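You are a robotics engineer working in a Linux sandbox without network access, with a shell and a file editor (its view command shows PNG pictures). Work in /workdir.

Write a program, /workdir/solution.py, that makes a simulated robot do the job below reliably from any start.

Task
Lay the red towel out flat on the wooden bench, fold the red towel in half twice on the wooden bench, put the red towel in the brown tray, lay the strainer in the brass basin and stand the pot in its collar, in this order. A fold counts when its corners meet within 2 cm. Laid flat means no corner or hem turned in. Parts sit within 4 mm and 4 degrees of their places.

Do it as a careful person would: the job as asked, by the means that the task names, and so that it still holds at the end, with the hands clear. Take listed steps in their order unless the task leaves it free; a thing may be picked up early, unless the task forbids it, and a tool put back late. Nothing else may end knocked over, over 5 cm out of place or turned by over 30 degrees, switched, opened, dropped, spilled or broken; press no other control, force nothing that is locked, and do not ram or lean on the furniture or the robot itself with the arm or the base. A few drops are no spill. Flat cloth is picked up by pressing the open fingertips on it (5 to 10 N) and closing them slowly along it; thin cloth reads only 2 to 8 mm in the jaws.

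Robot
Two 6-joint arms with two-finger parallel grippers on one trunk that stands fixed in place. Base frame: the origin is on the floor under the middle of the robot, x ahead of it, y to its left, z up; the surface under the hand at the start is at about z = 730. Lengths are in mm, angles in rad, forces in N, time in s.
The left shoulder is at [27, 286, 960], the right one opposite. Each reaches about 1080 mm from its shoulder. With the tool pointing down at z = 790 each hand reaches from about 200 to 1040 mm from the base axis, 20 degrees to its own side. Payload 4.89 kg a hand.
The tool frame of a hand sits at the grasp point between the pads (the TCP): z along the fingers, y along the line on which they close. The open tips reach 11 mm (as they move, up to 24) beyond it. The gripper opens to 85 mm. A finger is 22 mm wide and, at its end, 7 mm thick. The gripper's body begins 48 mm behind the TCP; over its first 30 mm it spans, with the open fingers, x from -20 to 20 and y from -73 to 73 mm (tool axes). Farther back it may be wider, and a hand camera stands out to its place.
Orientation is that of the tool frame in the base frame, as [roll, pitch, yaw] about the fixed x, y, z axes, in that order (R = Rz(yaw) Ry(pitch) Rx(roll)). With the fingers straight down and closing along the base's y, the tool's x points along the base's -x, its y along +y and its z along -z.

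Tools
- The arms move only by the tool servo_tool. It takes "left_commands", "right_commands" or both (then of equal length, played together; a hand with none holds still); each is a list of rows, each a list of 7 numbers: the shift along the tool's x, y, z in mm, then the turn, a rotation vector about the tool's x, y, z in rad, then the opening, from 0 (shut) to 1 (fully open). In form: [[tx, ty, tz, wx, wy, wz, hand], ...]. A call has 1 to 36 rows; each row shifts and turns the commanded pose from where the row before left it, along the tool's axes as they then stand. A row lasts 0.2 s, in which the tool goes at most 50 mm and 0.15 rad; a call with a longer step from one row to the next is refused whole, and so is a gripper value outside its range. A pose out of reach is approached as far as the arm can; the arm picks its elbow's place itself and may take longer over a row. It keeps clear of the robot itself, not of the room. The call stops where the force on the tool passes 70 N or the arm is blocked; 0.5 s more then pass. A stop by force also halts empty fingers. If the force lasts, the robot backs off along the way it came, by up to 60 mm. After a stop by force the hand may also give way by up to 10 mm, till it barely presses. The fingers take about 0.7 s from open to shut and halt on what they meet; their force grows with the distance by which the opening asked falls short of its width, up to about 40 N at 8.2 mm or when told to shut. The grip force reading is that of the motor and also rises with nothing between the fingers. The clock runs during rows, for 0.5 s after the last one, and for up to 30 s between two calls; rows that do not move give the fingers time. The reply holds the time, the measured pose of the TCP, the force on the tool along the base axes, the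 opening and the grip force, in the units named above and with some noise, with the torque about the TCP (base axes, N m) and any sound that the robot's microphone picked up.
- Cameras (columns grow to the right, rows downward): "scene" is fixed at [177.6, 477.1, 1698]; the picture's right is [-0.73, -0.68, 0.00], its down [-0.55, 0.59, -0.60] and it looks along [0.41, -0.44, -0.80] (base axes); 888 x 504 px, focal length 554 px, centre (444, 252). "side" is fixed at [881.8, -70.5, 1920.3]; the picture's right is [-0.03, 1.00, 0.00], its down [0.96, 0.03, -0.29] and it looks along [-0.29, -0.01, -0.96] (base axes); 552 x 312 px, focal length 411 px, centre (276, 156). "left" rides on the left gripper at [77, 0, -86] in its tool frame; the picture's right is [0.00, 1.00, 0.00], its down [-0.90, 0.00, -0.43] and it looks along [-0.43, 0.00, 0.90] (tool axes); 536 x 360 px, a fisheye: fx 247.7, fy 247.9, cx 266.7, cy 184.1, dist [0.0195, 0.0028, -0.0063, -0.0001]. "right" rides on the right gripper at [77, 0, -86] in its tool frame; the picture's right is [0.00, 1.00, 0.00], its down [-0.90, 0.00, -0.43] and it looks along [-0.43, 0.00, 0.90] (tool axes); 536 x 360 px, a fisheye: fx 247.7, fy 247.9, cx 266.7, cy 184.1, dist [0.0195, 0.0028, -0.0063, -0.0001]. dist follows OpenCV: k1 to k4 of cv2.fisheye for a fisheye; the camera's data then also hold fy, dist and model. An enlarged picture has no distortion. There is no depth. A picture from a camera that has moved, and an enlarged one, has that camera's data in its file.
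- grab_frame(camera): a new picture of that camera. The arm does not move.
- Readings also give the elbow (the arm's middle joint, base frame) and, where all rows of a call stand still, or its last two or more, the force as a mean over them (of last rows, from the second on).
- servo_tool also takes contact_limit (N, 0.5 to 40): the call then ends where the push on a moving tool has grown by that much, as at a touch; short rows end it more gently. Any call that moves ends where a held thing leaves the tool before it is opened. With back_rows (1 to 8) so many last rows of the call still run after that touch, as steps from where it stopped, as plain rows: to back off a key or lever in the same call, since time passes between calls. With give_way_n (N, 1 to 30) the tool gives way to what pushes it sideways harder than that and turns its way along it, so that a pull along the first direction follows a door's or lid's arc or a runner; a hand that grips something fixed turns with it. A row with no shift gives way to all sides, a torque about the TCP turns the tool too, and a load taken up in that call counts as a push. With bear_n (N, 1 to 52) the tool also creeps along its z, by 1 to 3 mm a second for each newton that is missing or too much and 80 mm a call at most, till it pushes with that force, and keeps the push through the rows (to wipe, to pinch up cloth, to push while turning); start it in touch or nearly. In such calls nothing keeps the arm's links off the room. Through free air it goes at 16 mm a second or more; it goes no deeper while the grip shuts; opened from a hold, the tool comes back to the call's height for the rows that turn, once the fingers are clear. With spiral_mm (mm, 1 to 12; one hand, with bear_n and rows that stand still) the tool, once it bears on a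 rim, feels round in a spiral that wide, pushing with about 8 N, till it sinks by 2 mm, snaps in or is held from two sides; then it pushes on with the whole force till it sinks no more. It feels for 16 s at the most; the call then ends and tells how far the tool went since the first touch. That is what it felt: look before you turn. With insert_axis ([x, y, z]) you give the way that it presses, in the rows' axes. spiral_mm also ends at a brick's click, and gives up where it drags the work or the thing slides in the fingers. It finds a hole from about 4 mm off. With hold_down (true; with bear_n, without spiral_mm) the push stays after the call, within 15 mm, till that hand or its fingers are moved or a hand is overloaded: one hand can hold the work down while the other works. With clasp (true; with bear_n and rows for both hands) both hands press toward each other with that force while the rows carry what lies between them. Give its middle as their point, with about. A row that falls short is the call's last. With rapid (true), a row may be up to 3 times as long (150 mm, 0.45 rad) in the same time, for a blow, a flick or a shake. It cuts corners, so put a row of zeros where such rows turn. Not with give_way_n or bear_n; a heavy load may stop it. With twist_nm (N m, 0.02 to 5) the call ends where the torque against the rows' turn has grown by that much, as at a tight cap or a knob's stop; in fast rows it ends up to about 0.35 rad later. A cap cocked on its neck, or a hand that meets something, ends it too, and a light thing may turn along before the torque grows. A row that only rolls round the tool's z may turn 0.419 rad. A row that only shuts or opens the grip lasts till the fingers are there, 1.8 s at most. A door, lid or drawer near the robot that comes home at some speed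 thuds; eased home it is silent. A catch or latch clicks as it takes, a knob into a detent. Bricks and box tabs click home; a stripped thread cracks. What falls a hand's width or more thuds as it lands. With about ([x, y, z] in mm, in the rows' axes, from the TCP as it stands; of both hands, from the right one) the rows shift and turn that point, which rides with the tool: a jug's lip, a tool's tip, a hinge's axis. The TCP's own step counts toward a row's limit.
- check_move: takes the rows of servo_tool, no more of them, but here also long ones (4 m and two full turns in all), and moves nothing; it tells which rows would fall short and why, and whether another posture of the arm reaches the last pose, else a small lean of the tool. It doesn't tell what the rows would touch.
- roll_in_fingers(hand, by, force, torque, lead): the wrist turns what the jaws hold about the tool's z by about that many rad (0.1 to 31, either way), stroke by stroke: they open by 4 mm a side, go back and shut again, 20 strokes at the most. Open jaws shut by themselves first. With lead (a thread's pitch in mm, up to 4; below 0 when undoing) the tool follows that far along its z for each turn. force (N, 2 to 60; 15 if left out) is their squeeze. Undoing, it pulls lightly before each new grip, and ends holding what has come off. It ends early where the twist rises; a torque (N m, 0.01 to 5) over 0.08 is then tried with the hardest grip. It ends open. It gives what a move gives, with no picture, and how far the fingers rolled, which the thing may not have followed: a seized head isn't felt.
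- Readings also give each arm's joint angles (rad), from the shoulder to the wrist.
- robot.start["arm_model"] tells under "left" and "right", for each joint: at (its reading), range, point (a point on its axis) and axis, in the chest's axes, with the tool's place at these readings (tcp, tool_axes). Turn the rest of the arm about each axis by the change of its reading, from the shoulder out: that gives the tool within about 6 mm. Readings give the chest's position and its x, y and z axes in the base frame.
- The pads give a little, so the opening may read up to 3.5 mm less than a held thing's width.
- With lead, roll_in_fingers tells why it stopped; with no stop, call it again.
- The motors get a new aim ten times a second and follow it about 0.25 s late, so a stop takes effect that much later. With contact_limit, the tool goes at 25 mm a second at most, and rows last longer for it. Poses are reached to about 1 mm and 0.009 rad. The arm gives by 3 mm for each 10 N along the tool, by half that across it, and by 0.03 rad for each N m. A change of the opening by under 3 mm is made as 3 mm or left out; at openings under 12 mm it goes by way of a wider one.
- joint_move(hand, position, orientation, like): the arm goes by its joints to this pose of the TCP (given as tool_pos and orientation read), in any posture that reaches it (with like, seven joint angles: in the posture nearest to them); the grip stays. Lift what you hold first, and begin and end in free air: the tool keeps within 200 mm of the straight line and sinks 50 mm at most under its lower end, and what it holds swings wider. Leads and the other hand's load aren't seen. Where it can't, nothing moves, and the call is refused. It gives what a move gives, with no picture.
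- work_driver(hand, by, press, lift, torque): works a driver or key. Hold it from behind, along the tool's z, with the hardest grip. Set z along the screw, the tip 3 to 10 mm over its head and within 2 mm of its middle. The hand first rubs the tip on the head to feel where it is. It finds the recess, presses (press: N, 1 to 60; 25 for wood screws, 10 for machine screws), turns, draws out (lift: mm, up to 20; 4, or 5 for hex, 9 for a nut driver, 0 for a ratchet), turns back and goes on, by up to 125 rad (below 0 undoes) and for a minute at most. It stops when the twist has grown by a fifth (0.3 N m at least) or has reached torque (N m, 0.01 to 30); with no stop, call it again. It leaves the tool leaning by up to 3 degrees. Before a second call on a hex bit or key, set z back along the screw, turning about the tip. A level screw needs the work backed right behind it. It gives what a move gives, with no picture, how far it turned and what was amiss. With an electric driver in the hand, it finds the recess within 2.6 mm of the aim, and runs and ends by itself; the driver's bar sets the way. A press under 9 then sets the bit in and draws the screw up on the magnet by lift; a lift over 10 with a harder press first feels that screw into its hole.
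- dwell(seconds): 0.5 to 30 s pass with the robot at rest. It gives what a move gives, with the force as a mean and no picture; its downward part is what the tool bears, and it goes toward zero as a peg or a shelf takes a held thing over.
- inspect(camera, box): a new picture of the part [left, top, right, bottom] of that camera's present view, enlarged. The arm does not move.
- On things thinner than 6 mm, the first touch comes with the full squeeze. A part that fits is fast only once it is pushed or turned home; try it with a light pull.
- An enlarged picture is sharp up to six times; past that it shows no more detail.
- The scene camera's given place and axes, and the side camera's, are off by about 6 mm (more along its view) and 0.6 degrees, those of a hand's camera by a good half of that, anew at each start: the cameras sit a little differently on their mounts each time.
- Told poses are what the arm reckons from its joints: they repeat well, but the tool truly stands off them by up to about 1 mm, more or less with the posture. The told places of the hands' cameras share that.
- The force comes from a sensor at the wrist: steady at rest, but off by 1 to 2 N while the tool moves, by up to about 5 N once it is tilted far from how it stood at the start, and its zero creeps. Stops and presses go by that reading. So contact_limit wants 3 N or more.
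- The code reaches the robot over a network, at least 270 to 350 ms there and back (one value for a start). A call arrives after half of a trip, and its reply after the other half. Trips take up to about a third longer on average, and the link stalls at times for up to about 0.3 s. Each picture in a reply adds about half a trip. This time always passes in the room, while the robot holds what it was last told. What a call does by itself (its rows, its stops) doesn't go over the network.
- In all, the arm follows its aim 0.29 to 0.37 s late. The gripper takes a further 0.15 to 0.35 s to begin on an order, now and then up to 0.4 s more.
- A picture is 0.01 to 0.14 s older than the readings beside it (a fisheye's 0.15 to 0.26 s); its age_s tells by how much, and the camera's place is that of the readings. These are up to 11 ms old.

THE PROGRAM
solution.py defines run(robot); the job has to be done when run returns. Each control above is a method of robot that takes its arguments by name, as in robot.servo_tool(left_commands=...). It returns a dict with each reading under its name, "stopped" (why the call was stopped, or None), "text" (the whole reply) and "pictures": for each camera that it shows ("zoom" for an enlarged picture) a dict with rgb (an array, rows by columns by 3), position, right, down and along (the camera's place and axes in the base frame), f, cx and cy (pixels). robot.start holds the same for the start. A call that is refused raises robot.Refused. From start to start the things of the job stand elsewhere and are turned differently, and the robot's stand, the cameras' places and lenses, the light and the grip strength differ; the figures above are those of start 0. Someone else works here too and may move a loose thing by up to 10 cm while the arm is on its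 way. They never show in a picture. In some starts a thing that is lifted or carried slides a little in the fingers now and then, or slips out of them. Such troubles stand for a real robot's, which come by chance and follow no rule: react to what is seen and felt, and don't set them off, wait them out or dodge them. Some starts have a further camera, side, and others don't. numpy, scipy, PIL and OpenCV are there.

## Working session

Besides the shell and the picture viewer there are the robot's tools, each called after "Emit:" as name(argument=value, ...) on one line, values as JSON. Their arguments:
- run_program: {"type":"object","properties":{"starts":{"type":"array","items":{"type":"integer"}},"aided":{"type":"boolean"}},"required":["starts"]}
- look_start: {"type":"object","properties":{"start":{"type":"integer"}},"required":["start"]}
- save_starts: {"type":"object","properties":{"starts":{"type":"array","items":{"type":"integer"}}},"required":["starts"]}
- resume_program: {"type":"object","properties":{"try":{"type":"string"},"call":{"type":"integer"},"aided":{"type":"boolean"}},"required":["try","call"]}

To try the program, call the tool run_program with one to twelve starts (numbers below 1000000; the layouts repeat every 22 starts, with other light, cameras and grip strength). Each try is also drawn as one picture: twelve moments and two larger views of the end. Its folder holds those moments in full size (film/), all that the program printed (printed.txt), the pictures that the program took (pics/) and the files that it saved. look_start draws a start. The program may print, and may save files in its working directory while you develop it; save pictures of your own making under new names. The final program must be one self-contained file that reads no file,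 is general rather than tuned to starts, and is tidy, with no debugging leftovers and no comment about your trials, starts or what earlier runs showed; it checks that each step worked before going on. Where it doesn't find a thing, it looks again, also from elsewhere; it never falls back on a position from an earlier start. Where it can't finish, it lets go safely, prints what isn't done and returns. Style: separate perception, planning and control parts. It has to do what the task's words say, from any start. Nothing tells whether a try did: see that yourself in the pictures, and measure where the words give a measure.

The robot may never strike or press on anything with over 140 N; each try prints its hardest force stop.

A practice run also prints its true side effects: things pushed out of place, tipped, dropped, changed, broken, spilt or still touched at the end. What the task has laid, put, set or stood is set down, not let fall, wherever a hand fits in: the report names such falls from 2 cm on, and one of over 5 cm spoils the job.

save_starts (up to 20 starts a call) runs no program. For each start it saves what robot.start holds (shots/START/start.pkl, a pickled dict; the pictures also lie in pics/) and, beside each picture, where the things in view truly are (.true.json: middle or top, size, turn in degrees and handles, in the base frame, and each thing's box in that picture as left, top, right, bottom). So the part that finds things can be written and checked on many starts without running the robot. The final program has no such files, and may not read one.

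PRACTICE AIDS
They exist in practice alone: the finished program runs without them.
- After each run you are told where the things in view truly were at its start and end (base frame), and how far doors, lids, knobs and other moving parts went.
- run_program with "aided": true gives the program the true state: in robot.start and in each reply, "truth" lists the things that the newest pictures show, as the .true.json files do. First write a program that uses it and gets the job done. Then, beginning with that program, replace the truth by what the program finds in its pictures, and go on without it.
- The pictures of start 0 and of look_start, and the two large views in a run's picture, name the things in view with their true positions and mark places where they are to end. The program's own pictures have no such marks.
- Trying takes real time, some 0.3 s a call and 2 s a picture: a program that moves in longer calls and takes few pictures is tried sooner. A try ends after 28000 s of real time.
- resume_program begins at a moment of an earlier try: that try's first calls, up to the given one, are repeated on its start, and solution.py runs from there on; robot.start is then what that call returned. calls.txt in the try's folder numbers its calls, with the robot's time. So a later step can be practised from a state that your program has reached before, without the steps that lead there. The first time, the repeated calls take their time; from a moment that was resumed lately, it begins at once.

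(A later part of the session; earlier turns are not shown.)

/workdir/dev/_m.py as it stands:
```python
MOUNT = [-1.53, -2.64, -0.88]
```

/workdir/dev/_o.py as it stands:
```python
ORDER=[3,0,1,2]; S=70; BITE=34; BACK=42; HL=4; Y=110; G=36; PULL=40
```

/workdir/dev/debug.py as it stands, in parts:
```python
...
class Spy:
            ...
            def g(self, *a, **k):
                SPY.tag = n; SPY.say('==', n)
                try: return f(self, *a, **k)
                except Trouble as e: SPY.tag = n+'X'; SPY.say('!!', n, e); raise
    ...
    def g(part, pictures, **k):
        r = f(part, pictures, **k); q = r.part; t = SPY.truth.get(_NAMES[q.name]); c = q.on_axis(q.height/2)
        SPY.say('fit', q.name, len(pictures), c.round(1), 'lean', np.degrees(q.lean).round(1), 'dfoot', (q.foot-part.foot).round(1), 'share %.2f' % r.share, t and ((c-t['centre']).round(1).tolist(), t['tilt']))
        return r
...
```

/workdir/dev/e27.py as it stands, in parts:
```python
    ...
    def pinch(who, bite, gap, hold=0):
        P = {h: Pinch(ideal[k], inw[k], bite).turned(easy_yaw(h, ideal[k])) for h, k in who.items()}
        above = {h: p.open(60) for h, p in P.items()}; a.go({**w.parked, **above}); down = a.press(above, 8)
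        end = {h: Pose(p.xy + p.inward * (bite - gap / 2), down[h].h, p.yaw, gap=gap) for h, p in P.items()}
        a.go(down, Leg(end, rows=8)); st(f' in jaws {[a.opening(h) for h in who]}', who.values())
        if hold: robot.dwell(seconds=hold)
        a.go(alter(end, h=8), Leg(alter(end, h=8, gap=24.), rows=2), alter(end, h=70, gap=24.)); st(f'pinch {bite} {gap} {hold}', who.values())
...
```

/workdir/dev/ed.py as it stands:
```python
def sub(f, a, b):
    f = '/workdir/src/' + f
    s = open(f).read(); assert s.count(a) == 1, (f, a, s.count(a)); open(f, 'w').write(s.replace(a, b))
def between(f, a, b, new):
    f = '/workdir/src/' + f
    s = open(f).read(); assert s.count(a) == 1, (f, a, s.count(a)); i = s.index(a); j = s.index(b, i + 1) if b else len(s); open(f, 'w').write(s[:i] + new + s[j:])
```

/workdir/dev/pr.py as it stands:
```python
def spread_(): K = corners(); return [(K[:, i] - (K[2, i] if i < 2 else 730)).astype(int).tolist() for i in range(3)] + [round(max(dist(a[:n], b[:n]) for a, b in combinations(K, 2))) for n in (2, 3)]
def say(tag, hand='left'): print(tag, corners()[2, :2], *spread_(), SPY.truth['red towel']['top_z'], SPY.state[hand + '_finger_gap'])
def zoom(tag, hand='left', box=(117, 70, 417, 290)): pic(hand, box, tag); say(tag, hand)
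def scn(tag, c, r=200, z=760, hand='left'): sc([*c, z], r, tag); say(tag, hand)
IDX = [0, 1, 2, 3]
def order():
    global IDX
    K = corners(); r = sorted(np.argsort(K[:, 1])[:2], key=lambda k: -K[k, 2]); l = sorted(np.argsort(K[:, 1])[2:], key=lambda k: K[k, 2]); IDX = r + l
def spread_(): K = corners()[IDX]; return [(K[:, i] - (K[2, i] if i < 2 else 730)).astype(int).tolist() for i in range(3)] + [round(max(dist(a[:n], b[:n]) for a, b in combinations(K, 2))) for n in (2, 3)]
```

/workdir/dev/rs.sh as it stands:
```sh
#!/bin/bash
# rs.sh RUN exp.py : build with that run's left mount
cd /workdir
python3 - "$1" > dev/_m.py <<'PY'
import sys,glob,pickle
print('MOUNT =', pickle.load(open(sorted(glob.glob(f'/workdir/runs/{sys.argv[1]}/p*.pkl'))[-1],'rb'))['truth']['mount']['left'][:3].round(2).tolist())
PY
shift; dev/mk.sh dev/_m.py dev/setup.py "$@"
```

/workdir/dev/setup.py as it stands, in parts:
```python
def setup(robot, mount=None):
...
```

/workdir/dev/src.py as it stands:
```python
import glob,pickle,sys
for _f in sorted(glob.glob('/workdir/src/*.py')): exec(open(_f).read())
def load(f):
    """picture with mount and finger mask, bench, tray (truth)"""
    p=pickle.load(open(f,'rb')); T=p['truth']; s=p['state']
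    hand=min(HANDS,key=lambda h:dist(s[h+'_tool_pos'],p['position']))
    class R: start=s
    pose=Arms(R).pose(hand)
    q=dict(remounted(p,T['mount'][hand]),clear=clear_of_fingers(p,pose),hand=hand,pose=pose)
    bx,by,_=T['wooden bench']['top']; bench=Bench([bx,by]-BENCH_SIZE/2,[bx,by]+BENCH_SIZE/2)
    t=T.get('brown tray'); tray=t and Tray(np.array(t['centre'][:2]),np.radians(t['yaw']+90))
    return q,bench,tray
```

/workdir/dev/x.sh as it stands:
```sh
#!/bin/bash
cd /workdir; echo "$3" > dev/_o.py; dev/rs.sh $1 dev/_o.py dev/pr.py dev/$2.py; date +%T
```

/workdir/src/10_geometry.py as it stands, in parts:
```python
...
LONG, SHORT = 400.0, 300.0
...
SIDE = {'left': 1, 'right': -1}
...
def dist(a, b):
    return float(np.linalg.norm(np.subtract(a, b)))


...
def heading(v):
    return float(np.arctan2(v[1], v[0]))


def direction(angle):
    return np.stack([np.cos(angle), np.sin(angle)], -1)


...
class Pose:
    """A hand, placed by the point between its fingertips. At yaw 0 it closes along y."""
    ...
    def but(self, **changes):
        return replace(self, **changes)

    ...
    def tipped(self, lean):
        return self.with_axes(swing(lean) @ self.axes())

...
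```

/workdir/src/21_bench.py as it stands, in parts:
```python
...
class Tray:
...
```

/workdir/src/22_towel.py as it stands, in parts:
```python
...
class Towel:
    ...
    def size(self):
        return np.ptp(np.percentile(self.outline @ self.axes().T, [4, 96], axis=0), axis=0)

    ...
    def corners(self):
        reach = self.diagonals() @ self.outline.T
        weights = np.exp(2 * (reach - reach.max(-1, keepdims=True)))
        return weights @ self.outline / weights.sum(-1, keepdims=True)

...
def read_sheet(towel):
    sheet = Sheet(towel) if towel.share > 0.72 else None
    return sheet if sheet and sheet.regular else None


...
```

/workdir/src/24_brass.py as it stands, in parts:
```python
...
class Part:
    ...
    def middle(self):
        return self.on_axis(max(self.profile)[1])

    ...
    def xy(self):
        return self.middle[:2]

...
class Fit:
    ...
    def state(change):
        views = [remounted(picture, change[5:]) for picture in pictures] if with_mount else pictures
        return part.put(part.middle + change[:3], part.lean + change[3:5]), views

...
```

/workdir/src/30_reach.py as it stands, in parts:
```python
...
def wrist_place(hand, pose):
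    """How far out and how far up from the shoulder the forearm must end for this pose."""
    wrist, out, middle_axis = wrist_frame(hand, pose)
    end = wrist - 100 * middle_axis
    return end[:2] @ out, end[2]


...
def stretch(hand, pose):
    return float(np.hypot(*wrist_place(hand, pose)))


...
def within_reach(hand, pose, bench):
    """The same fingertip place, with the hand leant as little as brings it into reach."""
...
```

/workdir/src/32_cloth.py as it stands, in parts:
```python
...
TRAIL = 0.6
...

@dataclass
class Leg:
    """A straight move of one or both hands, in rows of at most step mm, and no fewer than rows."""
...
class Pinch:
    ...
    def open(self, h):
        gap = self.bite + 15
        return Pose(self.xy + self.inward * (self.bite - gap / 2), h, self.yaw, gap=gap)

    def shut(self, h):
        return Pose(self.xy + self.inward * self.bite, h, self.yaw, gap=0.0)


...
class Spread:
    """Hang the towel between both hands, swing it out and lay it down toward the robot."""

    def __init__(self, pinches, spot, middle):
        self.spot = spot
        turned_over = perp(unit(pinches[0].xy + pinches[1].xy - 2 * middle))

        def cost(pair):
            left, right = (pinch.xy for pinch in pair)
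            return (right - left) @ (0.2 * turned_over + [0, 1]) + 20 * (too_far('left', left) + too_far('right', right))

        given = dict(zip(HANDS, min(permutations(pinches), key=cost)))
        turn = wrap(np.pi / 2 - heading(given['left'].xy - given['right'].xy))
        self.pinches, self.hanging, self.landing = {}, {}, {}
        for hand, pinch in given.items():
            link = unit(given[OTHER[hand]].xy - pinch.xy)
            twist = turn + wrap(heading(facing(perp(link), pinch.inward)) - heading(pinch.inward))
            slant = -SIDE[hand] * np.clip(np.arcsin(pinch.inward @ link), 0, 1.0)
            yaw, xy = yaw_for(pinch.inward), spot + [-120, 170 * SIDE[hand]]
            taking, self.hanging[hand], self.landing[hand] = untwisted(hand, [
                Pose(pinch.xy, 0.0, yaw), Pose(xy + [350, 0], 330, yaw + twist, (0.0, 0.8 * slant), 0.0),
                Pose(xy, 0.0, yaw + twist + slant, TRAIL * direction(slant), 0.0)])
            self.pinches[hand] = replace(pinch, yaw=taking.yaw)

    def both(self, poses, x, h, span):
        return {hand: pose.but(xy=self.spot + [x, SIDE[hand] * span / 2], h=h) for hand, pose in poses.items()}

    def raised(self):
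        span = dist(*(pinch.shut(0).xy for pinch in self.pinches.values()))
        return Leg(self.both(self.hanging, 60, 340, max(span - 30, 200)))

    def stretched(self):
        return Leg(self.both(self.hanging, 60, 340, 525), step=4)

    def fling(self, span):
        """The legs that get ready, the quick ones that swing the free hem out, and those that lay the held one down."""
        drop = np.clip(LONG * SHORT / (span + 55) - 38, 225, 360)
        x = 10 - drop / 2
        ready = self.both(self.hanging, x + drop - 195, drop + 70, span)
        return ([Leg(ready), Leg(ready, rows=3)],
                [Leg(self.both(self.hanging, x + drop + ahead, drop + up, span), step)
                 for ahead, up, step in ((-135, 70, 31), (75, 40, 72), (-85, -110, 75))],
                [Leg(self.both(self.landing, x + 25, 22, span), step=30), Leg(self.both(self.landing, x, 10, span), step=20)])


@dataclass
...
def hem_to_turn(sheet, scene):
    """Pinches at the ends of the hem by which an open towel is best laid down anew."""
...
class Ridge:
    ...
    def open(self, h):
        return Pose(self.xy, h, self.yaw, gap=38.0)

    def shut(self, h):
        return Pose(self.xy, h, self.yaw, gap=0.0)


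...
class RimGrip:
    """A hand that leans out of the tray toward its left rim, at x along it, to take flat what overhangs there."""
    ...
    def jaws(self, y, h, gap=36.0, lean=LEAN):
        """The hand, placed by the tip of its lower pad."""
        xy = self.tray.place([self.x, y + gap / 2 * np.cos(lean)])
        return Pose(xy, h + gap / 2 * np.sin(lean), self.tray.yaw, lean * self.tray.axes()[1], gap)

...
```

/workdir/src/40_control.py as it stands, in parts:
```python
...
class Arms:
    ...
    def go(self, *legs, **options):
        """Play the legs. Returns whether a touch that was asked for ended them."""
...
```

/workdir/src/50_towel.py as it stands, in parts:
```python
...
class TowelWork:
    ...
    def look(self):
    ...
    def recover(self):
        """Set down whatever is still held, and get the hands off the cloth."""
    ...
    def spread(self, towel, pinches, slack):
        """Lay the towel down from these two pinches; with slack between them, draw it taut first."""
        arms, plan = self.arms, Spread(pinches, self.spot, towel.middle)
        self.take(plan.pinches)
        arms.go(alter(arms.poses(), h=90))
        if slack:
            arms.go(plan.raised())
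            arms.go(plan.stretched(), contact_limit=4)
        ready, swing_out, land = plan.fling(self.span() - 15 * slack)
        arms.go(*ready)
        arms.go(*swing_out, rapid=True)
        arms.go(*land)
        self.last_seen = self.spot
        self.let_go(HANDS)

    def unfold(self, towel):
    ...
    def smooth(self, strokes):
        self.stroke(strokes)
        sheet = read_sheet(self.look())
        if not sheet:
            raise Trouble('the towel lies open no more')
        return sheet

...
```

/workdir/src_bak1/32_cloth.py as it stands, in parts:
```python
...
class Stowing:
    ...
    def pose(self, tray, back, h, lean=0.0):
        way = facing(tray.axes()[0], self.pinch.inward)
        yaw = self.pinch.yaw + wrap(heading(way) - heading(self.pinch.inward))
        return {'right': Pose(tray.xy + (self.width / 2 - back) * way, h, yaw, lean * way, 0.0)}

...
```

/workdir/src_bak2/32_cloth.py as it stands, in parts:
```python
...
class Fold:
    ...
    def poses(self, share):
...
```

```bash
cd /workdir && cat > /tmp/reach.py <<'EOF'
exec(open('/workdir/dev/src.py').read())
import json
for n in range(22):
    T={}
    for f in glob.glob(f'/workdir/shots/{n}/pics/*.true.json'):
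        for t in json.load(open(f))['things']: T[t['name']]=t
    t=T['brown tray']; tray=Tray(np.array(t['centre'][:2]),np.radians(t['yaw']+90)); g=RimGrip(tray,-5)
    out=[]
    for y,h,l in ((325,14,.7),(270,28,.82),(215,42,.95),(165,42,.95),(110,32,.95),(75,11,.95),(-10,36,.6),(-88,15,.4)):
        p=g.jaws(y,h,0,l); q=within_reach('right',p,None); out.append((int(wrist_place('right',p)[0]),round(dist(p.lean,q.lean),2)))
    L=[]
    for y in (450,240):
        p=g.jaws(y,4,0,-.7); q=within_reach('left',p,None); L.append((int(wrist_place('left',p)[0]),int(stretch('left',p)),round(dist(p.lean,q.lean),2)))
    print(n,tray.xy.astype(int),round(tray.yaw,2),*out,'|',*L)
EOF
python3 /tmp/reach.py
```

```text
0 [ 451 -402] 0.03 (295, 0.0) (272, 0.0) (272, 0.0) (281, 0.0) (298, 0.0) (312, 0.0) (303, 0.0) (311, 0.0) | (295, 298, 0.0) (448, 453, 0.0)
1 [ 455 -458] -0.1 (300, 0.0) (277, 0.0) (277, 0.0) (286, 0.0) (303, 0.0) (317, 0.0) (308, 0.0) (317, 0.0) | (407, 408, 0.0) (531, 534, 0.0)
2 [ 416 -580] 0.09 (217, 0.0) (246, 0.0) (294, 0.0) (325, 0.0) (363, 0.0) (389, 0.0) (381, 0.0) (397, 0.0) | (376, 383, 0.0) (573, 579, 0.0)
3 [ 410 -521] -0.03 (229, 0.0) (230, 0.0) (256, 0.0) (278, 0.0) (307, 0.0) (328, 0.0) (319, 0.0) (332, 0.0) | (372, 376, 0.0) (538, 543, 0.0)
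4 [ 549 -268] -0.03 (465, 0.0) (422, 0.0) (389, 0.0) (374, 0.0) (365, 0.0) (364, 0.0) (360, 0.0) (360, 0.0) | (393, 393, 0.0) (455, 457, 0.0)
5 [ 355 -435] 0.05 (184, 0.0) (165, 0.04) (178, 0.0) (195, 0.0) (221, 0.0) (242, 0.0) (232, 0.0) (244, 0.0) | (226, 232, 0.0) (416, 423, 0.0)
6 [ 420 -506] 0.02 (234, 0.0) (236, 0.0) (263, 0.0) (284, 0.0) (313, 0.0) (334, 0.0) (325, 0.0) (338, 0.0) | (345, 350, 0.0) (520, 525, 0.0)
7 [ 343 -623] -0.02 (162, 0.04) (198, 0.0) (253, 0.0) (288, 0.0) (330, 0.0) (359, 0.0) (351, 0.0) (368, 0.0) | (405, 410, 0.0) (597, 602, 0.0)
8 [ 401 -517] -0.02 (217, 0.0) (219, 0.0) (247, 0.0) (269, 0.0) (299, 0.0) (320, 0.0) (311, 0.0) (325, 0.0) | (355, 359, 0.0) (526, 531, 0.0)
9 [ 451 -518] -0.03 (272, 0.0) (272, 0.0) (294, 0.0) (314, 0.0) (340, 0.0) (359, 0.0) (350, 0.0) (362, 0.0) | (402, 406, 0.0) (559, 563, 0.0)
10 [ 404 -455] 0.03 (227, 0.0) (216, 0.0) (232, 0.0) (249, 0.0) (274, 0.0) (294, 0.0) (284, 0.0) (296, 0.0) | (288, 292, 0.0) (463, 469, 0.0)
11 [ 418 -618] 0.0 (237, 0.0) (266, 0.0) (313, 0.0) (344, 0.0) (381, 0.0) (407, 0.0) (398, 0.0) (414, 0.0) | (439, 444, 0.0) (622, 627, 0.0)
12 [ 456 -517] -0.05 (280, 0.0) (278, 0.0) (298, 0.0) (316, 0.0) (341, 0.0) (360, 0.0) (351, 0.0) (363, 0.0) | (414, 417, 0.0) (565, 569, 0.0)
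13 [ 399 -509] 0.02 (211, 0.0) (214, 0.0) (243, 0.0) (266, 0.0) (297, 0.0) (319, 0.0) (310, 0.0) (323, 0.0) | (332, 337, 0.0) (511, 517, 0.0)
14 [ 362 -573] -0.05 (179, 0.0) (196, 0.0) (237, 0.0) (265, 0.0) (301, 0.0) (327, 0.0) (318, 0.0) (334, 0.0) | (386, 391, 0.0) (564, 569, 0.0)
15 [ 399 -504] 0.05 (207, 0.0) (212, 0.0) (243, 0.0) (267, 0.0) (298, 0.0) (321, 0.0) (311, 0.0) (325, 0.0) | (314, 320, 0.0) (501, 507, 0.0)
16 [ 419 -445] 0.03 (246, 0.0) (232, 0.0) (245, 0.0) (260, 0.0) (284, 0.0) (302, 0.0) (292, 0.0) (303, 0.0) | (293, 297, 0.0) (463, 469, 0.0)
17 [ 453 -531] 0.03 (263, 0.0) (273, 0.0) (305, 0.0) (328, 0.0) (358, 0.0) (379, 0.0) (371, 0.0) (384, 0.0) | (381, 386, 0.0) (557, 562, 0.0)
18 [ 374 -524] -0.03 (190, 0.0) (193, 0.0) (223, 0.0) (247, 0.0) (279, 0.0) (301, 0.0) (292, 0.0) (306, 0.0) | (348, 352, 0.0) (522, 527, 0.0)
19 [ 391 -663] -0.02 (224, 0.0) (263, 0.0) (318, 0.0) (353, 0.0) (394, 0.0) (421, 0.0) (414, 0.0) (431, 0.0) | (467, 472, 0.0) (654, 659, 0.0)
20 [ 371 -543] 0.05 (173, 0.0) (191, 0.0) (233, 0.0) (262, 0.0) (299, 0.0) (324, 0.0) (316, 0.0) (331, 0.0) | (328, 335, 0.0) (523, 529, 0.0)
21 [ 448 -450] 0.05 (271, 0.0) (261, 0.0) (276, 0.0) (292, 0.0) (315, 0.0) (333, 0.0) (324, 0.0) (335, 0.0) | (313, 317, 0.0) (481, 487, 0.0)
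```

```bash
cd /workdir && cat > dev/fl.py <<'EOF'
import sys,re
for d in sys.argv[1:]:
    print(d[5:],end=' ')
    for l in open(d+'/log.txt'):
        if l.startswith('== fold_once'): break
        if l.startswith('== spread'): print('\n  S',end=' ')
        if l.startswith('== trail'): print('t',end=' ')
        if l.startswith('-- read_sheet'): print(re.sub(r"np\.float64|[' ]",'',l[14:].strip()).replace('),(',' ').replace('(','').replace(')','').replace(',None','').replace(', ',' ').replace(',]',']'),end=' ')
        if l.startswith('-- corner_h'): print('H'+','.join(re.findall(r'\d+',l)),end=' ')
    print()
EOF
python3 dev/fl.py runs/097_*; ls dev; ls runs | wc -l
```

```text
097_start176 0.2 t 0.39 t 0.4 
  S 0.48 
  S 0.97,[17,-140,T] 0.97,[] H12,0,4,2 0.97,[] H5,0,4,5 
097_start177 0.21 t 0.43 t 0.52 
  S 0.64 
  S 0.91,[42,-13 29,-7 21,-13 18,-3 17,-3 15,-4] 
  S 0.87,[27,176,T 24,0 23,-10 23,0 23,-12 23,-2 23,-120,T 22,-15 20,-28 11,161,T 8,-115,T] 0.98,[] H2,8,0,6 
097_start180 0.23 t 0.48 t 0.53 t 0.48 t 0.44 t 0.43 
  S 0.51 
  S 0.82,[90,-169,T 55,-156,T 48,-166,T 32,-166,T 17,38] 0.91,[84,-167,T 46,-155,T 17,34 15,-174,T] 0.96,[83,-158,T 29,-176,T 17,33] 
  S 0.92,[73,-139,T 23,-119,T 18,41 12,-82,T 8,121,T] 0.98,[52,-145,T 17,39 15,-161,T 11,-124,T] 1.02,[18,40] H13,2,0,6 1.02,[17,36] H3,2,0,4 
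  S 1.01,[19,54 7,-132,T] 1.02,[18,49] H4,4,0,5 
  S 1.03,[26,126,T] 1.04,[] H7,17,2,0 1.04,[9,136,T] H6,7,0,0 
097_start181 0.23 t 0.32 t 0.39 t 0.35 t 0.44 
  S 0.6 
  S 0.48 
  S 0.48 
  S 0.97,[32,28 26,-112,T 20,-144,T 13,-111,T 12,-95,T] 1.01,[32,26 23,-145,T] 1.01,[30,29 22,-144,T] 
  S 1.02,[34,-137,T] 1.03,[17,-142,T] 1.03,[] 
  S 1.0,[45,-174,T 40,131,T 10,174,T 9,-40] 1.03,[8,139,T 8,-41] 1.04,[8,-40] H2,0,0,1 
097_start183 0.24 t 0.47 
  S 0.58 
  S 0.44 
  S 0.46 
  S 0.46 
  S 0.45 
  S 0.47 
  S 0.59 
  S 0.4 
  S 0.38 
  S 0.39 t 0.42 
  S 0.69 
  S 0.98,[33,138,T 20,-28] 0.99,[20,-29 14,143,T] 0.99,[19,-29] H6,13,2,0 0.99,[19,-26] H9,0,4,4 
  S 0.99,[31,-139,T 10,177,T 7,175,T] 1.01,[14,-148,T] 1.02,[14,-141,T] H3,3,4,0 
  S 1.0,[14,-29 14,139,T] 1.01,[15,-31] H0,0,4,5 
  S 
097_start186 0.23 t 0.52 
  S 0.85,[60,86,T 58,91,T 57,82,T 56,83,T 17,-138,T] 0.85,[68,83,T 63,89,T 63,87,T 61,78,T] 
  S 0.85,[70,88,T 67,93,T 65,93,T 58,83,T] 0.89,[55,118,T 50,95,T 49,88,T 45,87,T 29,88,T] 
  S 0.89,[53,71 44,76,T 39,87,T 34,82,T 32,91,T 30,88,T 12,-141,T] 0.89,[53,79,T 48,79,T 43,85,T 42,83,T 40,85,T 35,84,T] 
  S 0.9,[57,101,T 50,87,T 44,132,T 28,91,T 26,90,T] 0.95,[56,120,T 45,118,T 20,112,T] 0.99,[26,136,T] 0.98,[16,140,T 10,90,T 8,92,T] 
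  S 0.99,[16,37,T 11,-145,T] 1.0,[] H5,0,2,0 
097_start187 0.2 t 0.37 
  S 0.7 
  S 0.93,[32,16 32,0 29,0 29,2 27,0,T 19,146,T] 0.94,[35,0 33,1 33,7 32,2] 
  S 0.94,[46,116,T 38,89,T 38,89,T 37,88,T 37,101,T] 1.0,[] H7,1,10,0 
097_start188 0.23 t 0.36 t 0.36 t 0.41 
  S 0.56 
  S 0.51 
  S 0.97,[32,29 26,17 14,-129,T 10,0,T] 0.98,[32,29 25,25] 
  S 0.96,[11,-141,T 8,94,T] 1.0,[] H6,3,5,0 
097_start190 0.23 t 0.31 t 0.48 
  S 0.98,[17,-136,T 10,100,T] 0.98,[15,-133,T] 0.99,[14,-136,T] H0,9,1,19 0.98,[13,-136,T 11,39,T] H0,8,0,5 
  S 0.98,[35,116,T 15,-48] 0.99,[15,-50 14,132,T] 1.0,[15,-49] H0,10,7,8 
  S 0.98,[35,-135,T] 0.99,[] H0,9,4,9 
097_start191 0.22 t 0.44 
  S 0.75 
  S 0.89,[72,113,T 64,100,T 53,92,T 48,100,T 40,88,T] 0.89,[70,109,T 65,101,T 54,98,T 51,96,T 43,93,T] 
  S 0.96,[44,94,T 24,110,T 23,57 19,173,T 9,78,T] 1.02,[28,58 8,80,T 7,-129,T] 0.85,[121,-116,T 23,-111,T 14,45,T] 
  S 1.01,[22,140,T] 1.03,[13,140,T] 1.03,[18,151,T] 
  S 1.02,[17,46 17,-139,T] 1.03,[16,45] H3,9,0,9 
  S 1.02,[27,139,T] 1.04,[] H3,4,0,5 
097_start195 0.21 t 0.42 
  S 0.68 
  S 0.76,[75,-161,T 71,2 67,0 57,4 54,0 34,-100,T] 0.79,[71,1 65,3 56,2 53,-1 48,-147,T 30,-177,T] 0.82,[71,-1 65,3 55,-7 53,0 47,-1 41,-145,T 27,-107,T] 
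  S 0.8,[67,-58 58,-109,T 50,-94,T 47,-66 24,135,T] 0.84,[73,-78,T 62,-69 57,-88,T 57,-86,T 8,141,T] 
  S 0.86,[81,-121,T 51,-119,T 47,-92,T 41,-151,T] 0.87,[85,-121,T 49,-109,T 27,-120,T 21,15,T 10,34,T 10,-21,T 8,-68,T] 
  S 0.96,[21,133,T 11,-51] 0.97,[11,-50] H8,15,5,0 0.97,[13,136,T 10,-51 8,121,T] H8,6,5,0 
  S 0.98,[17,-123,T 9,48] 0.99,[9,51] H9,5,4,0 
097_start197 0.22 t 0.57 t 0.45 
  S 0.61 
  S 0.66 
  S 0.89 
  S 1.02,[20,142,T 11,-31] 1.02,[11,-26] H0,12,4,5 1.02,[12,-29] H0,4,4,5 
  S 1.01,[28,-142,T] 1.03,[11,-146,T] 1.02,[13,-144,T] H2,0,2,9 
  S 1.01,[16,141,T 16,-35] 1.02,[16,-35] H0,7,4,5 
  S 1.01,[30,-142,T] 1.02,[] H0,6,2,8 
_m.py
_o.py
base.py
bl.sh
calls.sh
cen.py
debug.py
e1.py
e10.py
e11.py
e12.py
e13.py
e14.py
e15.py
e16.py
e17.py
e18.py
e19.py
e2.py
e20.py
e21.py
e22.py
e23.py
e24.py
e25.py
e26.py
e27.py
e28.py
e29.py
e3.py
e30.py
e31.py
e32.py
e33.py
e34.py
e35.py
e36.py
e37.py
e38.py
e39.py
e4.py
e40.py
e41.py
e42.py
e43.py
e44.py
e45.py
e46.py
e47.py
e48.py
e49.py
e5.py
e50.py
e51.py
e52.py
e53.py
e54.py
e55.py
e56.py
e57.py
e58.py
e59.py
e6.py
e60.py
e61.py
e62.py
e63.py
e64.py
e65.py
e66.py
e67.py
e68.py
e7.py
e8.py
e9.py
ed.py
fl.py
folded.txt
hist.py
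last.sh
lib.py
lib2.py
lim.py
m.png
m1.png
m2.png
mk.sh
mk_ol.py
mont.py
moved.py
pr.py
prof.py
raw.py
rs.sh
seg0.py
setup.py
show.py
src.py
st.py
summ.py
summ2.py
t_br0.py
t_br1.py
t_br2.py
t_br3.py
t_br4.py
t_br5.py
t_c1.py
t_c2.py
t_c3.py
t_col.py
t_corn.py
t_lat.py
t_mask.py
t_mesh.py
t_scene.py
t_sheet.py
t_tray.py
t_tray2.py
tl.py
top.py
vis.py
x.sh
202
```

```bash
cd /workdir && grep -l -i "edge\|bench.low" dev/e*.py; cat dev/e67.py dev/e68.py | cut -c1-250; for f in $(grep -l -i "edge" dev/e*.py); do echo "## $f"; cut -c1-260 $f; done | head -60; ls -t runs | head -5
```

```text
dev/e15.py
dev/e18.py
dev/e21.py
dev/e54.py
dev/e56.py
def run(robot):
    global IDX; IDX = ORDER
    w = setup(robot, MOUNT); w.last_seen = corners()[:, :2].mean(0) + [75, -100]; t = w.look(); say('start')
    a = w.arms; H = 'right'; C = t.corners(); along = unit(C[1, 0] - C[0, 0]); inward = facing(perp(along), np.array([0, 1.])); sp = C[0, 0] + S * along
    pin = Pinch(sp, inward, BITE).turned(0); w.take({H: pin}); say('took', H)
    tr = w.scene.tray; ax, up = tr.axes()
    def P(y, h, lean=.9): return {H: Pose(tr.place([S - 75, y]), h, tr.yaw, lean * up, 0.0)}
    a.go(Leg({H: pin.shut(20)}, step=10), Leg(P(220, 44), step=20), Leg(P(80, 42), step=20), Leg(P(-116 + BITE, 40, .6), step=20), Leg(P(-116 + BITE, HH), step=20))
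    v = eye_pose(tr.place([-30, 130]), 260, -np.pi / 2, .25, 0.); a.go({'left': v})
    def see(tag): SPY.tag = tag; w.eyes.close_up('left', circle(tr.place([0, 60]), 130)); say(tag, H); print('   ', tr.local(corners()[IDX, :2])[:, 1].round())
    see('in')
    for d in PUSH: a.go(Leg(P(-116 + BITE + d, HH), step=6)); see(f'push{d}')
    w.let_go([H]); see('free'); a.go(w.parked); scn('end', tr.xy, 160, hand=H)
def dress(w, H, stand, way, span, by, floor, press=8):
    a = w.arms; yaw = yaw_for(way, 0)
    def at(g, h): return {H: Pose(stand - way * g / 2, h + floor, yaw, gap=g)}
    a.go({**w.parked, **at(span, 60)}); f0 = a.force(H)[2]; a.go(Leg(at(span, 14), 30), Leg(at(span, 1.5), 6)); print('F', a.force(H)[2] - f0)
    real = a.pose; a.pose = lambda hand: a.aim[hand]
    a.go(Leg(at(span - by, 1.5), rows=int(by / 4) + 1), Leg(at(span - by, 1.5), rows=3), at(span - by, 60)); a.pose = real
def run(robot):
    global IDX; IDX = ORDER
    w = setup(robot, MOUNT); w.last_seen = corners()[:, :2].mean(0) + [75, -100]; t = w.look(); say('start')
    a = w.arms; H = 'right'; C = t.corners(); along = unit(C[1, 0] - C[0, 0]); inward = facing(perp(along), np.array([0, 1.])); sp = C[0, 0] + S * along
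    pin = Pinch(sp, inward, BITE).turned(0); w.take({H: pin}); say('took', H)
    tr = w.scene.tray; ax, up = tr.axes()
    def P(y, h, lean=.9): return {H: Pose(tr.place([S - 75, y]), h, tr.yaw, lean * up, 0.0)}
    a.go(Leg({H: pin.shut(20)}, step=10), Leg(P(220, 44), step=20), Leg(P(80, 42), step=20), Leg(P(-120 + BITE, 40, .4), step=20), Leg(P(-124 + BITE, 18, .3), step=20)); w.let_go([H])
    def see(tag): a.go({H: eye_pose(tr.xy, 300)}); SPY.tag = tag; w.eyes.close_up(H, circle(tr.xy, 160)); say(tag, H)
    see('in')
    for k in range(2):
        K = tr.local(corners()[IDX, :2]); d = K[2:].mean(0) - K[:2].mean(0); print('d', d)
        if np.hypot(*d) < 6: break
        dress(w, H, tr.place(K[2:].mean(0) + [AT, 0]), unit(d @ tr.axes()), SPAN, np.hypot(*d), 5); see('dress')
## dev/e18.py
def stroke(a, hand, edge, n, depth=48, c=0.7, F=8, g1=76):
    s = edge - n*depth; yaw = yaw_for(n, easy_yaw(hand, edge))
    def at(g, h):
        ang = c/(g+14) + 0.03*F*(g/2+7)/1000
        return Pose(s+n*g/2, h+(g/2+7)*ang, yaw, n*ang, g)
    a.go({hand: at(0, 45)}); h = a.press({hand: at(0, 0)}, F)[hand].h - at(0, 0).h
    a.go({hand: at(0, h)}, *[{hand: at(g, h)} for g in np.linspace(14, g1, 10)])
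    f = a.force(hand)
    a.go({hand: at(g1, 45)})
    return f
def run(robot):
    w, c = setup(robot, False); a = w.arms; t = w.look(); K = corners()[:, :2]
    y0, y1 = t.outline[:, 1].min(), t.outline[:, 1].max()
    def edge(y): o = t.outline[abs(t.outline[:, 1]-y) < 2]; return o[np.argmin(o[:, 0])]
    for part in np.linspace(y1-14, y0+14, 8).reshape(2, 4):
        for y in part: print(stroke(a, 'left', edge(y), np.array([-1., 0])))
        t = w.look(); print(corners().tolist())
## dev/e54.py
def run(robot):
    global IDX; IDX = ORDER
    w = setup(robot, MOUNT); a = w.arms; t = w.look(); ends = middle_line(t, 1); along = unit(ends[1] - ends[0]); H = 'right'
    pin = Ridge(ends[0] + S * along, yaw_for(perp(along), 0), GAP, 22); edge = w.bench.low[0]
    w.take({H: pin}); drop = (412 - GAP) / 2; a.go(Leg({H: pin.shut(drop + 40)}, step=20))
    for v in VARS:
        c, way, yaw = (np.array([edge, -120]), np.array([1., 0]), np.pi / 2) if v == 'edge' else (np.array([470., -100]), np.array([0, -1.]), 0)
        P = lambda ahead, h, lean=0: {H: Pose(c + ahead * way, h, yaw, -lean * way, 0.0)}
        if v == 'edge':
            a.go(Leg(P(-35, drop + 40, .3), step=22), Leg(P(-35, 60, .3), step=25), Leg(P(-35, 60, .3), rows=3)); scn('hang', c, 130, 730, H)
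            a.go(Leg(P(40, 45, .6), step=15), Leg(P(drop + 30, 25, .6), step=18), Leg(P(drop + 50, 14, .6), step=10))
        else:
            a.go(Leg(P(-220, drop + 35), step=22), Leg(P(-220, drop + 35), rows=5)); scn('hang', c - 220 * way, 130, 830, H)
            if v == 'shallow': a.go(Leg(P(-190, drop + 15), step=18), Leg(P(40, drop - 45), step=25))
            if v == 'fast': a.go(Leg(P(-160, drop + 15), step=40), Leg(P(40, drop - 45), step=48))
            a.go(Leg(P(drop - 20, 22, .6), step=16), Leg(P(drop, 14, .6), step=10))
        scn('== ' + v, c + 70 * way, 130, 750, H)
        if v != VARS[-1]: a.go(Leg(P(80, drop - 30), step=20), Leg(P(50, drop + 40), step=20))
    w.let_go([H]); a.go(w.parked); scn('free', c + 90 * way, 130, 750, H)
## dev/e56.py
L = .95
def jaws(lower_xy, lower_h, way, gap, lean=L):
    """pose by the pad edge of the lower fingertip"""
    return Pose(lower_xy + gap / 2 * np.cos(lean) * way, lower_h + gap / 2 * np.sin(lean), yaw_for(way), lean * way, gap)
def bite(w, xy, way):
    a = w.arms; H = 'right'; J = lambda back, h, g, s=0: {H: jaws(xy - back * way - s * perp(way), h, way, g)}; s0 = 132 - S
    a.go({**w.parked, **J(55, 90, G, s0)}, Leg(J(45, 25, G, s0), step=30), Leg(J(45, 12, G, s0), step=8)); pass
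    a.go(Leg(J(10, 12, G, s0), step=8), Leg(J(2, 20, G, s0), step=5)); pass
    a.go(Leg(J(0, 20, G), step=8)); zoom('slid', H, BOX)
    a.go(Leg(J(-3, 28, 0), rows=6), Leg(J(-3, 28, 0), rows=2)); zoom('shut', H, BOX)
def run(robot):
    global IDX; IDX = ORDER
    w = setup(robot, MOUNT); a = w.arms; H = 'right'; K = corners()[IDX]; tr = w.scene.tray; across, along = tr.axes()
    A, Z = K[:2, :2].mean(0), K[2:, :2].mean(0); way = unit(Z - A)
    grip = A + S * -perp(way); grip += way * (145 - IN - (grip - tr.xy) @ along); b = (grip - A) @ way + 3; print('bite', b)
    bite(w, grip, way)
    start = a.pose(H); S2 = (start.xy - corners()[IDX][:2, :2].mean(0)) @ -perp(way) + 2; print('S2', S2); end = Pose(Z + S2 * -perp(way) - (b - OV) * way, 22, start.yaw, -L * way, 0.0); R = dist(start.xy, end.xy) / 2
    def P(s):
        p = start.toward(end, 0.3 - 0.3 * np.cos(np.pi * s) + 0.4 * s)
        return {H: p.but(h=p.h + PEAK * R * np.sin(np.pi * s), lean=L * np.clip(1.6 - 3.2 * s, -1, 1) * way)}
    legs = [Leg(P((k + 1) / 20)) for k in range(20)]; c = (start.xy + end.xy) / 2
108_start177
107_start177
106_start177
105_start177
104_start177
```

```bash
cd /workdir && cp -r src src_bak6 && cat > /tmp/edit3.py <<'EOF'
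exec(open('/workdir/dev/ed.py').read())
sub('32_cloth.py', '''    """Hang the towel between both hands, swing it out and lay it down toward the robot."""
''', '''    """Hang the towel between both hands before the bench, and draw it up over the edge, which wipes it smooth."""
''')
sub('32_cloth.py', '''spot + [-120, 170 * SIDE[hand]]''', '''spot + [120, 170 * SIDE[hand]]''')
sub('32_cloth.py', '''Pose(xy + [350, 0], 330, yaw + twist, (0.0, 0.8 * slant), 0.0),
                Pose(xy, 0.0, yaw + twist + slant, TRAIL * direction(slant), 0.0)])''', '''Pose(xy - [350, 0], 330, yaw + twist, (0.0, 0.8 * slant), 0.0),
                Pose(xy, 0.0, yaw + twist - slant, -TRAIL * direction(-slant), 0.0)])''')
between('32_cloth.py', "    def both(self, poses, x, h, span):", "@dataclass\nclass Stroke", '''    def both(self, poses, x, h, span):
        return {hand: pose.but(xy=np.array([x, self.spot[1] + SIDE[hand] * span / 2]), h=h) for hand, pose in poses.items()}

    def raised(self):
        span = dist(*(pinch.shut(0).xy for pinch in self.pinches.values()))
        return Leg(self.both(self.hanging, self.spot[0] - 60, 340, max(span - 30, 200)))

    def stretched(self):
        return Leg(self.both(self.hanging, self.spot[0] - 60, 340, 525), step=4)

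    def laying(self, span, edge):
        drop = np.clip(LONG * SHORT / (span + 55) - 30, 260, 385)
        end = max(self.spot[0] + drop / 2 - 15, edge + drop + 50)
        hanging = {hand: pose.tipped((-0.3, 0.0)) for hand, pose in self.hanging.items()}
        return [Leg(self.both(self.hanging, self.spot[0] - 100, drop + 30, span)),
                Leg(self.both(hanging, edge - 45, drop + 30, span), step=30), Leg(self.both(hanging, edge - 45, drop + 30, span), rows=3),
                Leg(self.both(hanging, edge - 45, 75, span), step=35), Leg(self.both(self.landing, edge + 40, 35, span), step=20),
                Leg(self.both(self.landing, end - 25, 20, span), step=30), Leg(self.both(self.landing, end, 10, span), step=20)]


''')
sub('50_towel.py', '''        ready, swing_out, land = plan.fling(self.span() - 15 * slack)
        arms.go(*ready)
        arms.go(*swing_out, rapid=True)
        arms.go(*land)
''', '''        arms.go(*plan.laying(self.span() - 15 * slack, self.bench.low[0]))
''')
EOF
python3 /tmp/edit3.py; cat dev/calls.sh; dev/calls.sh 097_start177 | head -40; dev/calls.sh 097_start186 | head -20
```

```text
#!/bin/bash
# picture number -> call number
for d in "$@"; do echo -n "$d: "; paste -d= <(ls /workdir/runs/$d/p*.pkl | xargs -n1 basename | sed 's/.pkl//;s/^p0*//') <(grep -E 'inspect|grab_frame' /workdir/runs/$d/calls.txt | awk '{print $1}') | tr '\n' ' '; echo; done
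097_start177: 1_find_bench=2 2_find_parts=4 3_find_tray=6 4_find_tray=8 5_find_tray=10 6_find_tray=12 7_calibrate=14 8_calibrate=16 9_calibrate=18 10_trail=26 11_trail=34 12_spread=46 13_spread=58 14_spread=68 15_stroke=74 16_curls=76 17_curls=78 18_find_tray=80 19_find_tray=88 20_fold_again=94 21_find_tray=96 22_find_tray=103 23_find_tray=105 24_trail=113 25_trail=121 26_spread=133 27_spread=145 28_stroke=149 29_curls=151 30_curls=153 31_find_tray=155 32_find_tray=163 33_fold_again=169 34_find_tray=171 35_find_tray=178 36_find_tray=180 37_trail=188 
097_start186: 1_find_bench=2 2_find_parts=4 3_find_tray=6 4_find_tray=8 5_find_tray=10 6_find_tray=12 7_calibrate=14 8_calibrate=16 9_calibrate=18 10_trail=26 11_spread=38 12_stroke=44 13_spread=54 14_stroke=59 15_spread=69 16_stroke=75 17_spread=85 18_stroke=91 19_stroke=95 20_stroke=98 21_spread=108 22_stroke=112 23_curls=114 24_curls=116 25_find_tray=118 26_find_tray=126 27_fold_again=131 28_find_tray=133 29_recover=141 30_find_tray=143 31_find_tray=150 32_find_tray=152 33_trail=160 34_trail=168 35_trail=176 36_trail=184 37_trail=192 38_trail=200 
```

```bash
cd /workdir && cat > dev/e69.py <<'EOF'
def show(t):
    s = read_sheet(t); K = corners(); c = K[:, :2] - K[:, :2].mean(0); idx = [np.argmax(c @ v) for v in ([-1, -1], [1, -1], [1, 1], [-1, 1])]
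    print(round(SPY.state['time']), round(t.share, 2), s and [(int(f.depth), int(np.degrees(heading(f.outward)))) for f in s.flaps], (K[idx, 2] - 730).astype(int), SPY.truth['red towel']['lies_open'], t.middle.round(), t.size().round())
    return s
def run(robot):
    w = setup(robot, MOUNT); a = w.arms; t = w.look(); s = show(t)
    for k in range(N):
        try: w.spread(t, hem_to_turn(s, w.scene), slack=False) if s else w.unfold(t)
        except Trouble as e: print(e); w.recover()
        t = w.look(); s = show(t)
EOF
dev/x.sh 097_start177 e69 "N=5"
```

```text
13:49:19
```

Emit:
resume_program(try="097_start177", call=46, aided=true)

```text
start 177: the program ran to its end; ended at 318 s after 55 calls; force stops 0; side effects: none; picture: runs/109_start177/film.png
truly, at the start (base frame, mm): red towel middle [614.0, 175.0, 750.0], its own corners [[720.0, 119.0, 731.0], [576.0, 183.0, 731.0], [566.0, 117.0, 733.0], [693.0, 232.0, 731.0]], 21% lying open; wooden bench top [728.0, -270.0, 730.0], turned 90.0 degrees; towel tray top [455.0, -458.0, 735.0], turned -96.0 degrees; brass basin middle [698.0, -500.0, 755.0], turned -78.0 degrees; brass strainer middle [823.0, -710.0, 744.0], turned -58.0 degrees; brass water pot middle [838.0, -556.0, 783.0], turned -78.0 degrees; brown tray middle [455.0, -458.0, 741.0], turned -96.0 degrees
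truly, at the end (base frame, mm): red towel middle [609.0, 35.0, 733.0], its own corners [[760.0, 181.0, 749.0], [753.0, -135.0, 746.0], [473.0, -174.0, 731.0], [482.0, 179.0, 733.0]], 83% lying open; wooden bench top [728.0, -270.0, 730.0], turned 90.0 degrees; towel tray top [455.0, -458.0, 735.0], turned -96.0 degrees; brass basin middle [698.0, -500.0, 755.0], turned -78.0 degrees; brass strainer middle [823.0, -710.0, 744.0], turned -58.0 degrees; brass water pot middle [838.0, -556.0, 783.0], turned -78.0 degrees; reed mat middle [762.0, -572.0, 732.0], turned -78.0 degrees; brown tray middle [455.0, -458.0, 741.0], turned -96.0 degrees
140 0.64 None [16 16  1  2] 0.64 [557. -25.] [373. 276.]
178 0.33 None [44  1  1  5] 0.32 [ 543. -130.] [247. 278.]
206 0.45 None [5 5 5 5] 0.45 [588.  53.] [289. 385.]
246 0.57 None [ 1  8 11 17] 0.58 [635.  77.] [347. 365.]
286 0.89 [(37, 93), (29, 92), (28, 92), (28, 92), (27, 90), (16, -47), (9, -78)] [ 1 17  2  3] 0.89 [578.  35.] [292. 376.]
318 0.83 [(35, 64), (34, 92), (30, 93), (28, 95), (28, 92), (16, -42), (14, -34)] [ 1 16 19  3] 0.83 [603.  17.] [294. 365.]
```

```bash
cd /workdir; cat dev/top.py; python3 dev/top.py 3 240 280 1.0 runs/109_start177/p*.pkl
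```

```text
# top.py cols hx hy scale files : top-down maps round the towel with true corners
exec(open('/workdir/dev/src.py').read())
sys.path.insert(0,'/workdir/dev'); from mont import mont
nc,hx,hy,k=map(float,sys.argv[1:5]); ims=[]; fs=sys.argv[5:]
for f in fs:
    q,bench,tray=load(f); T=q['truth']['red towel']; c=np.array(T['centre'][:2]); v=Map(q,c-[hx,hy],c+[hx,hy],1/k,8); im=v.rgb[...,::-1].copy()
    for K in T['own_corners']:
        xy=K[:2]+(K[:2]-v.eye[:2])*(K[2]-738)/(v.eye[2]-K[2]); cv2.circle(im,tuple(((xy-v.low)*k)[::-1].astype(int).tolist()),2,(255,255,0),-1)
    ims.append(im)
cv2.imwrite('/workdir/dev/m.png',mont(ims,int(nc),ims[0].shape[1],labels=[f.split('/')[-2][9:]+' '+f.split('/')[-1][1:-4] for f in fs]))
```

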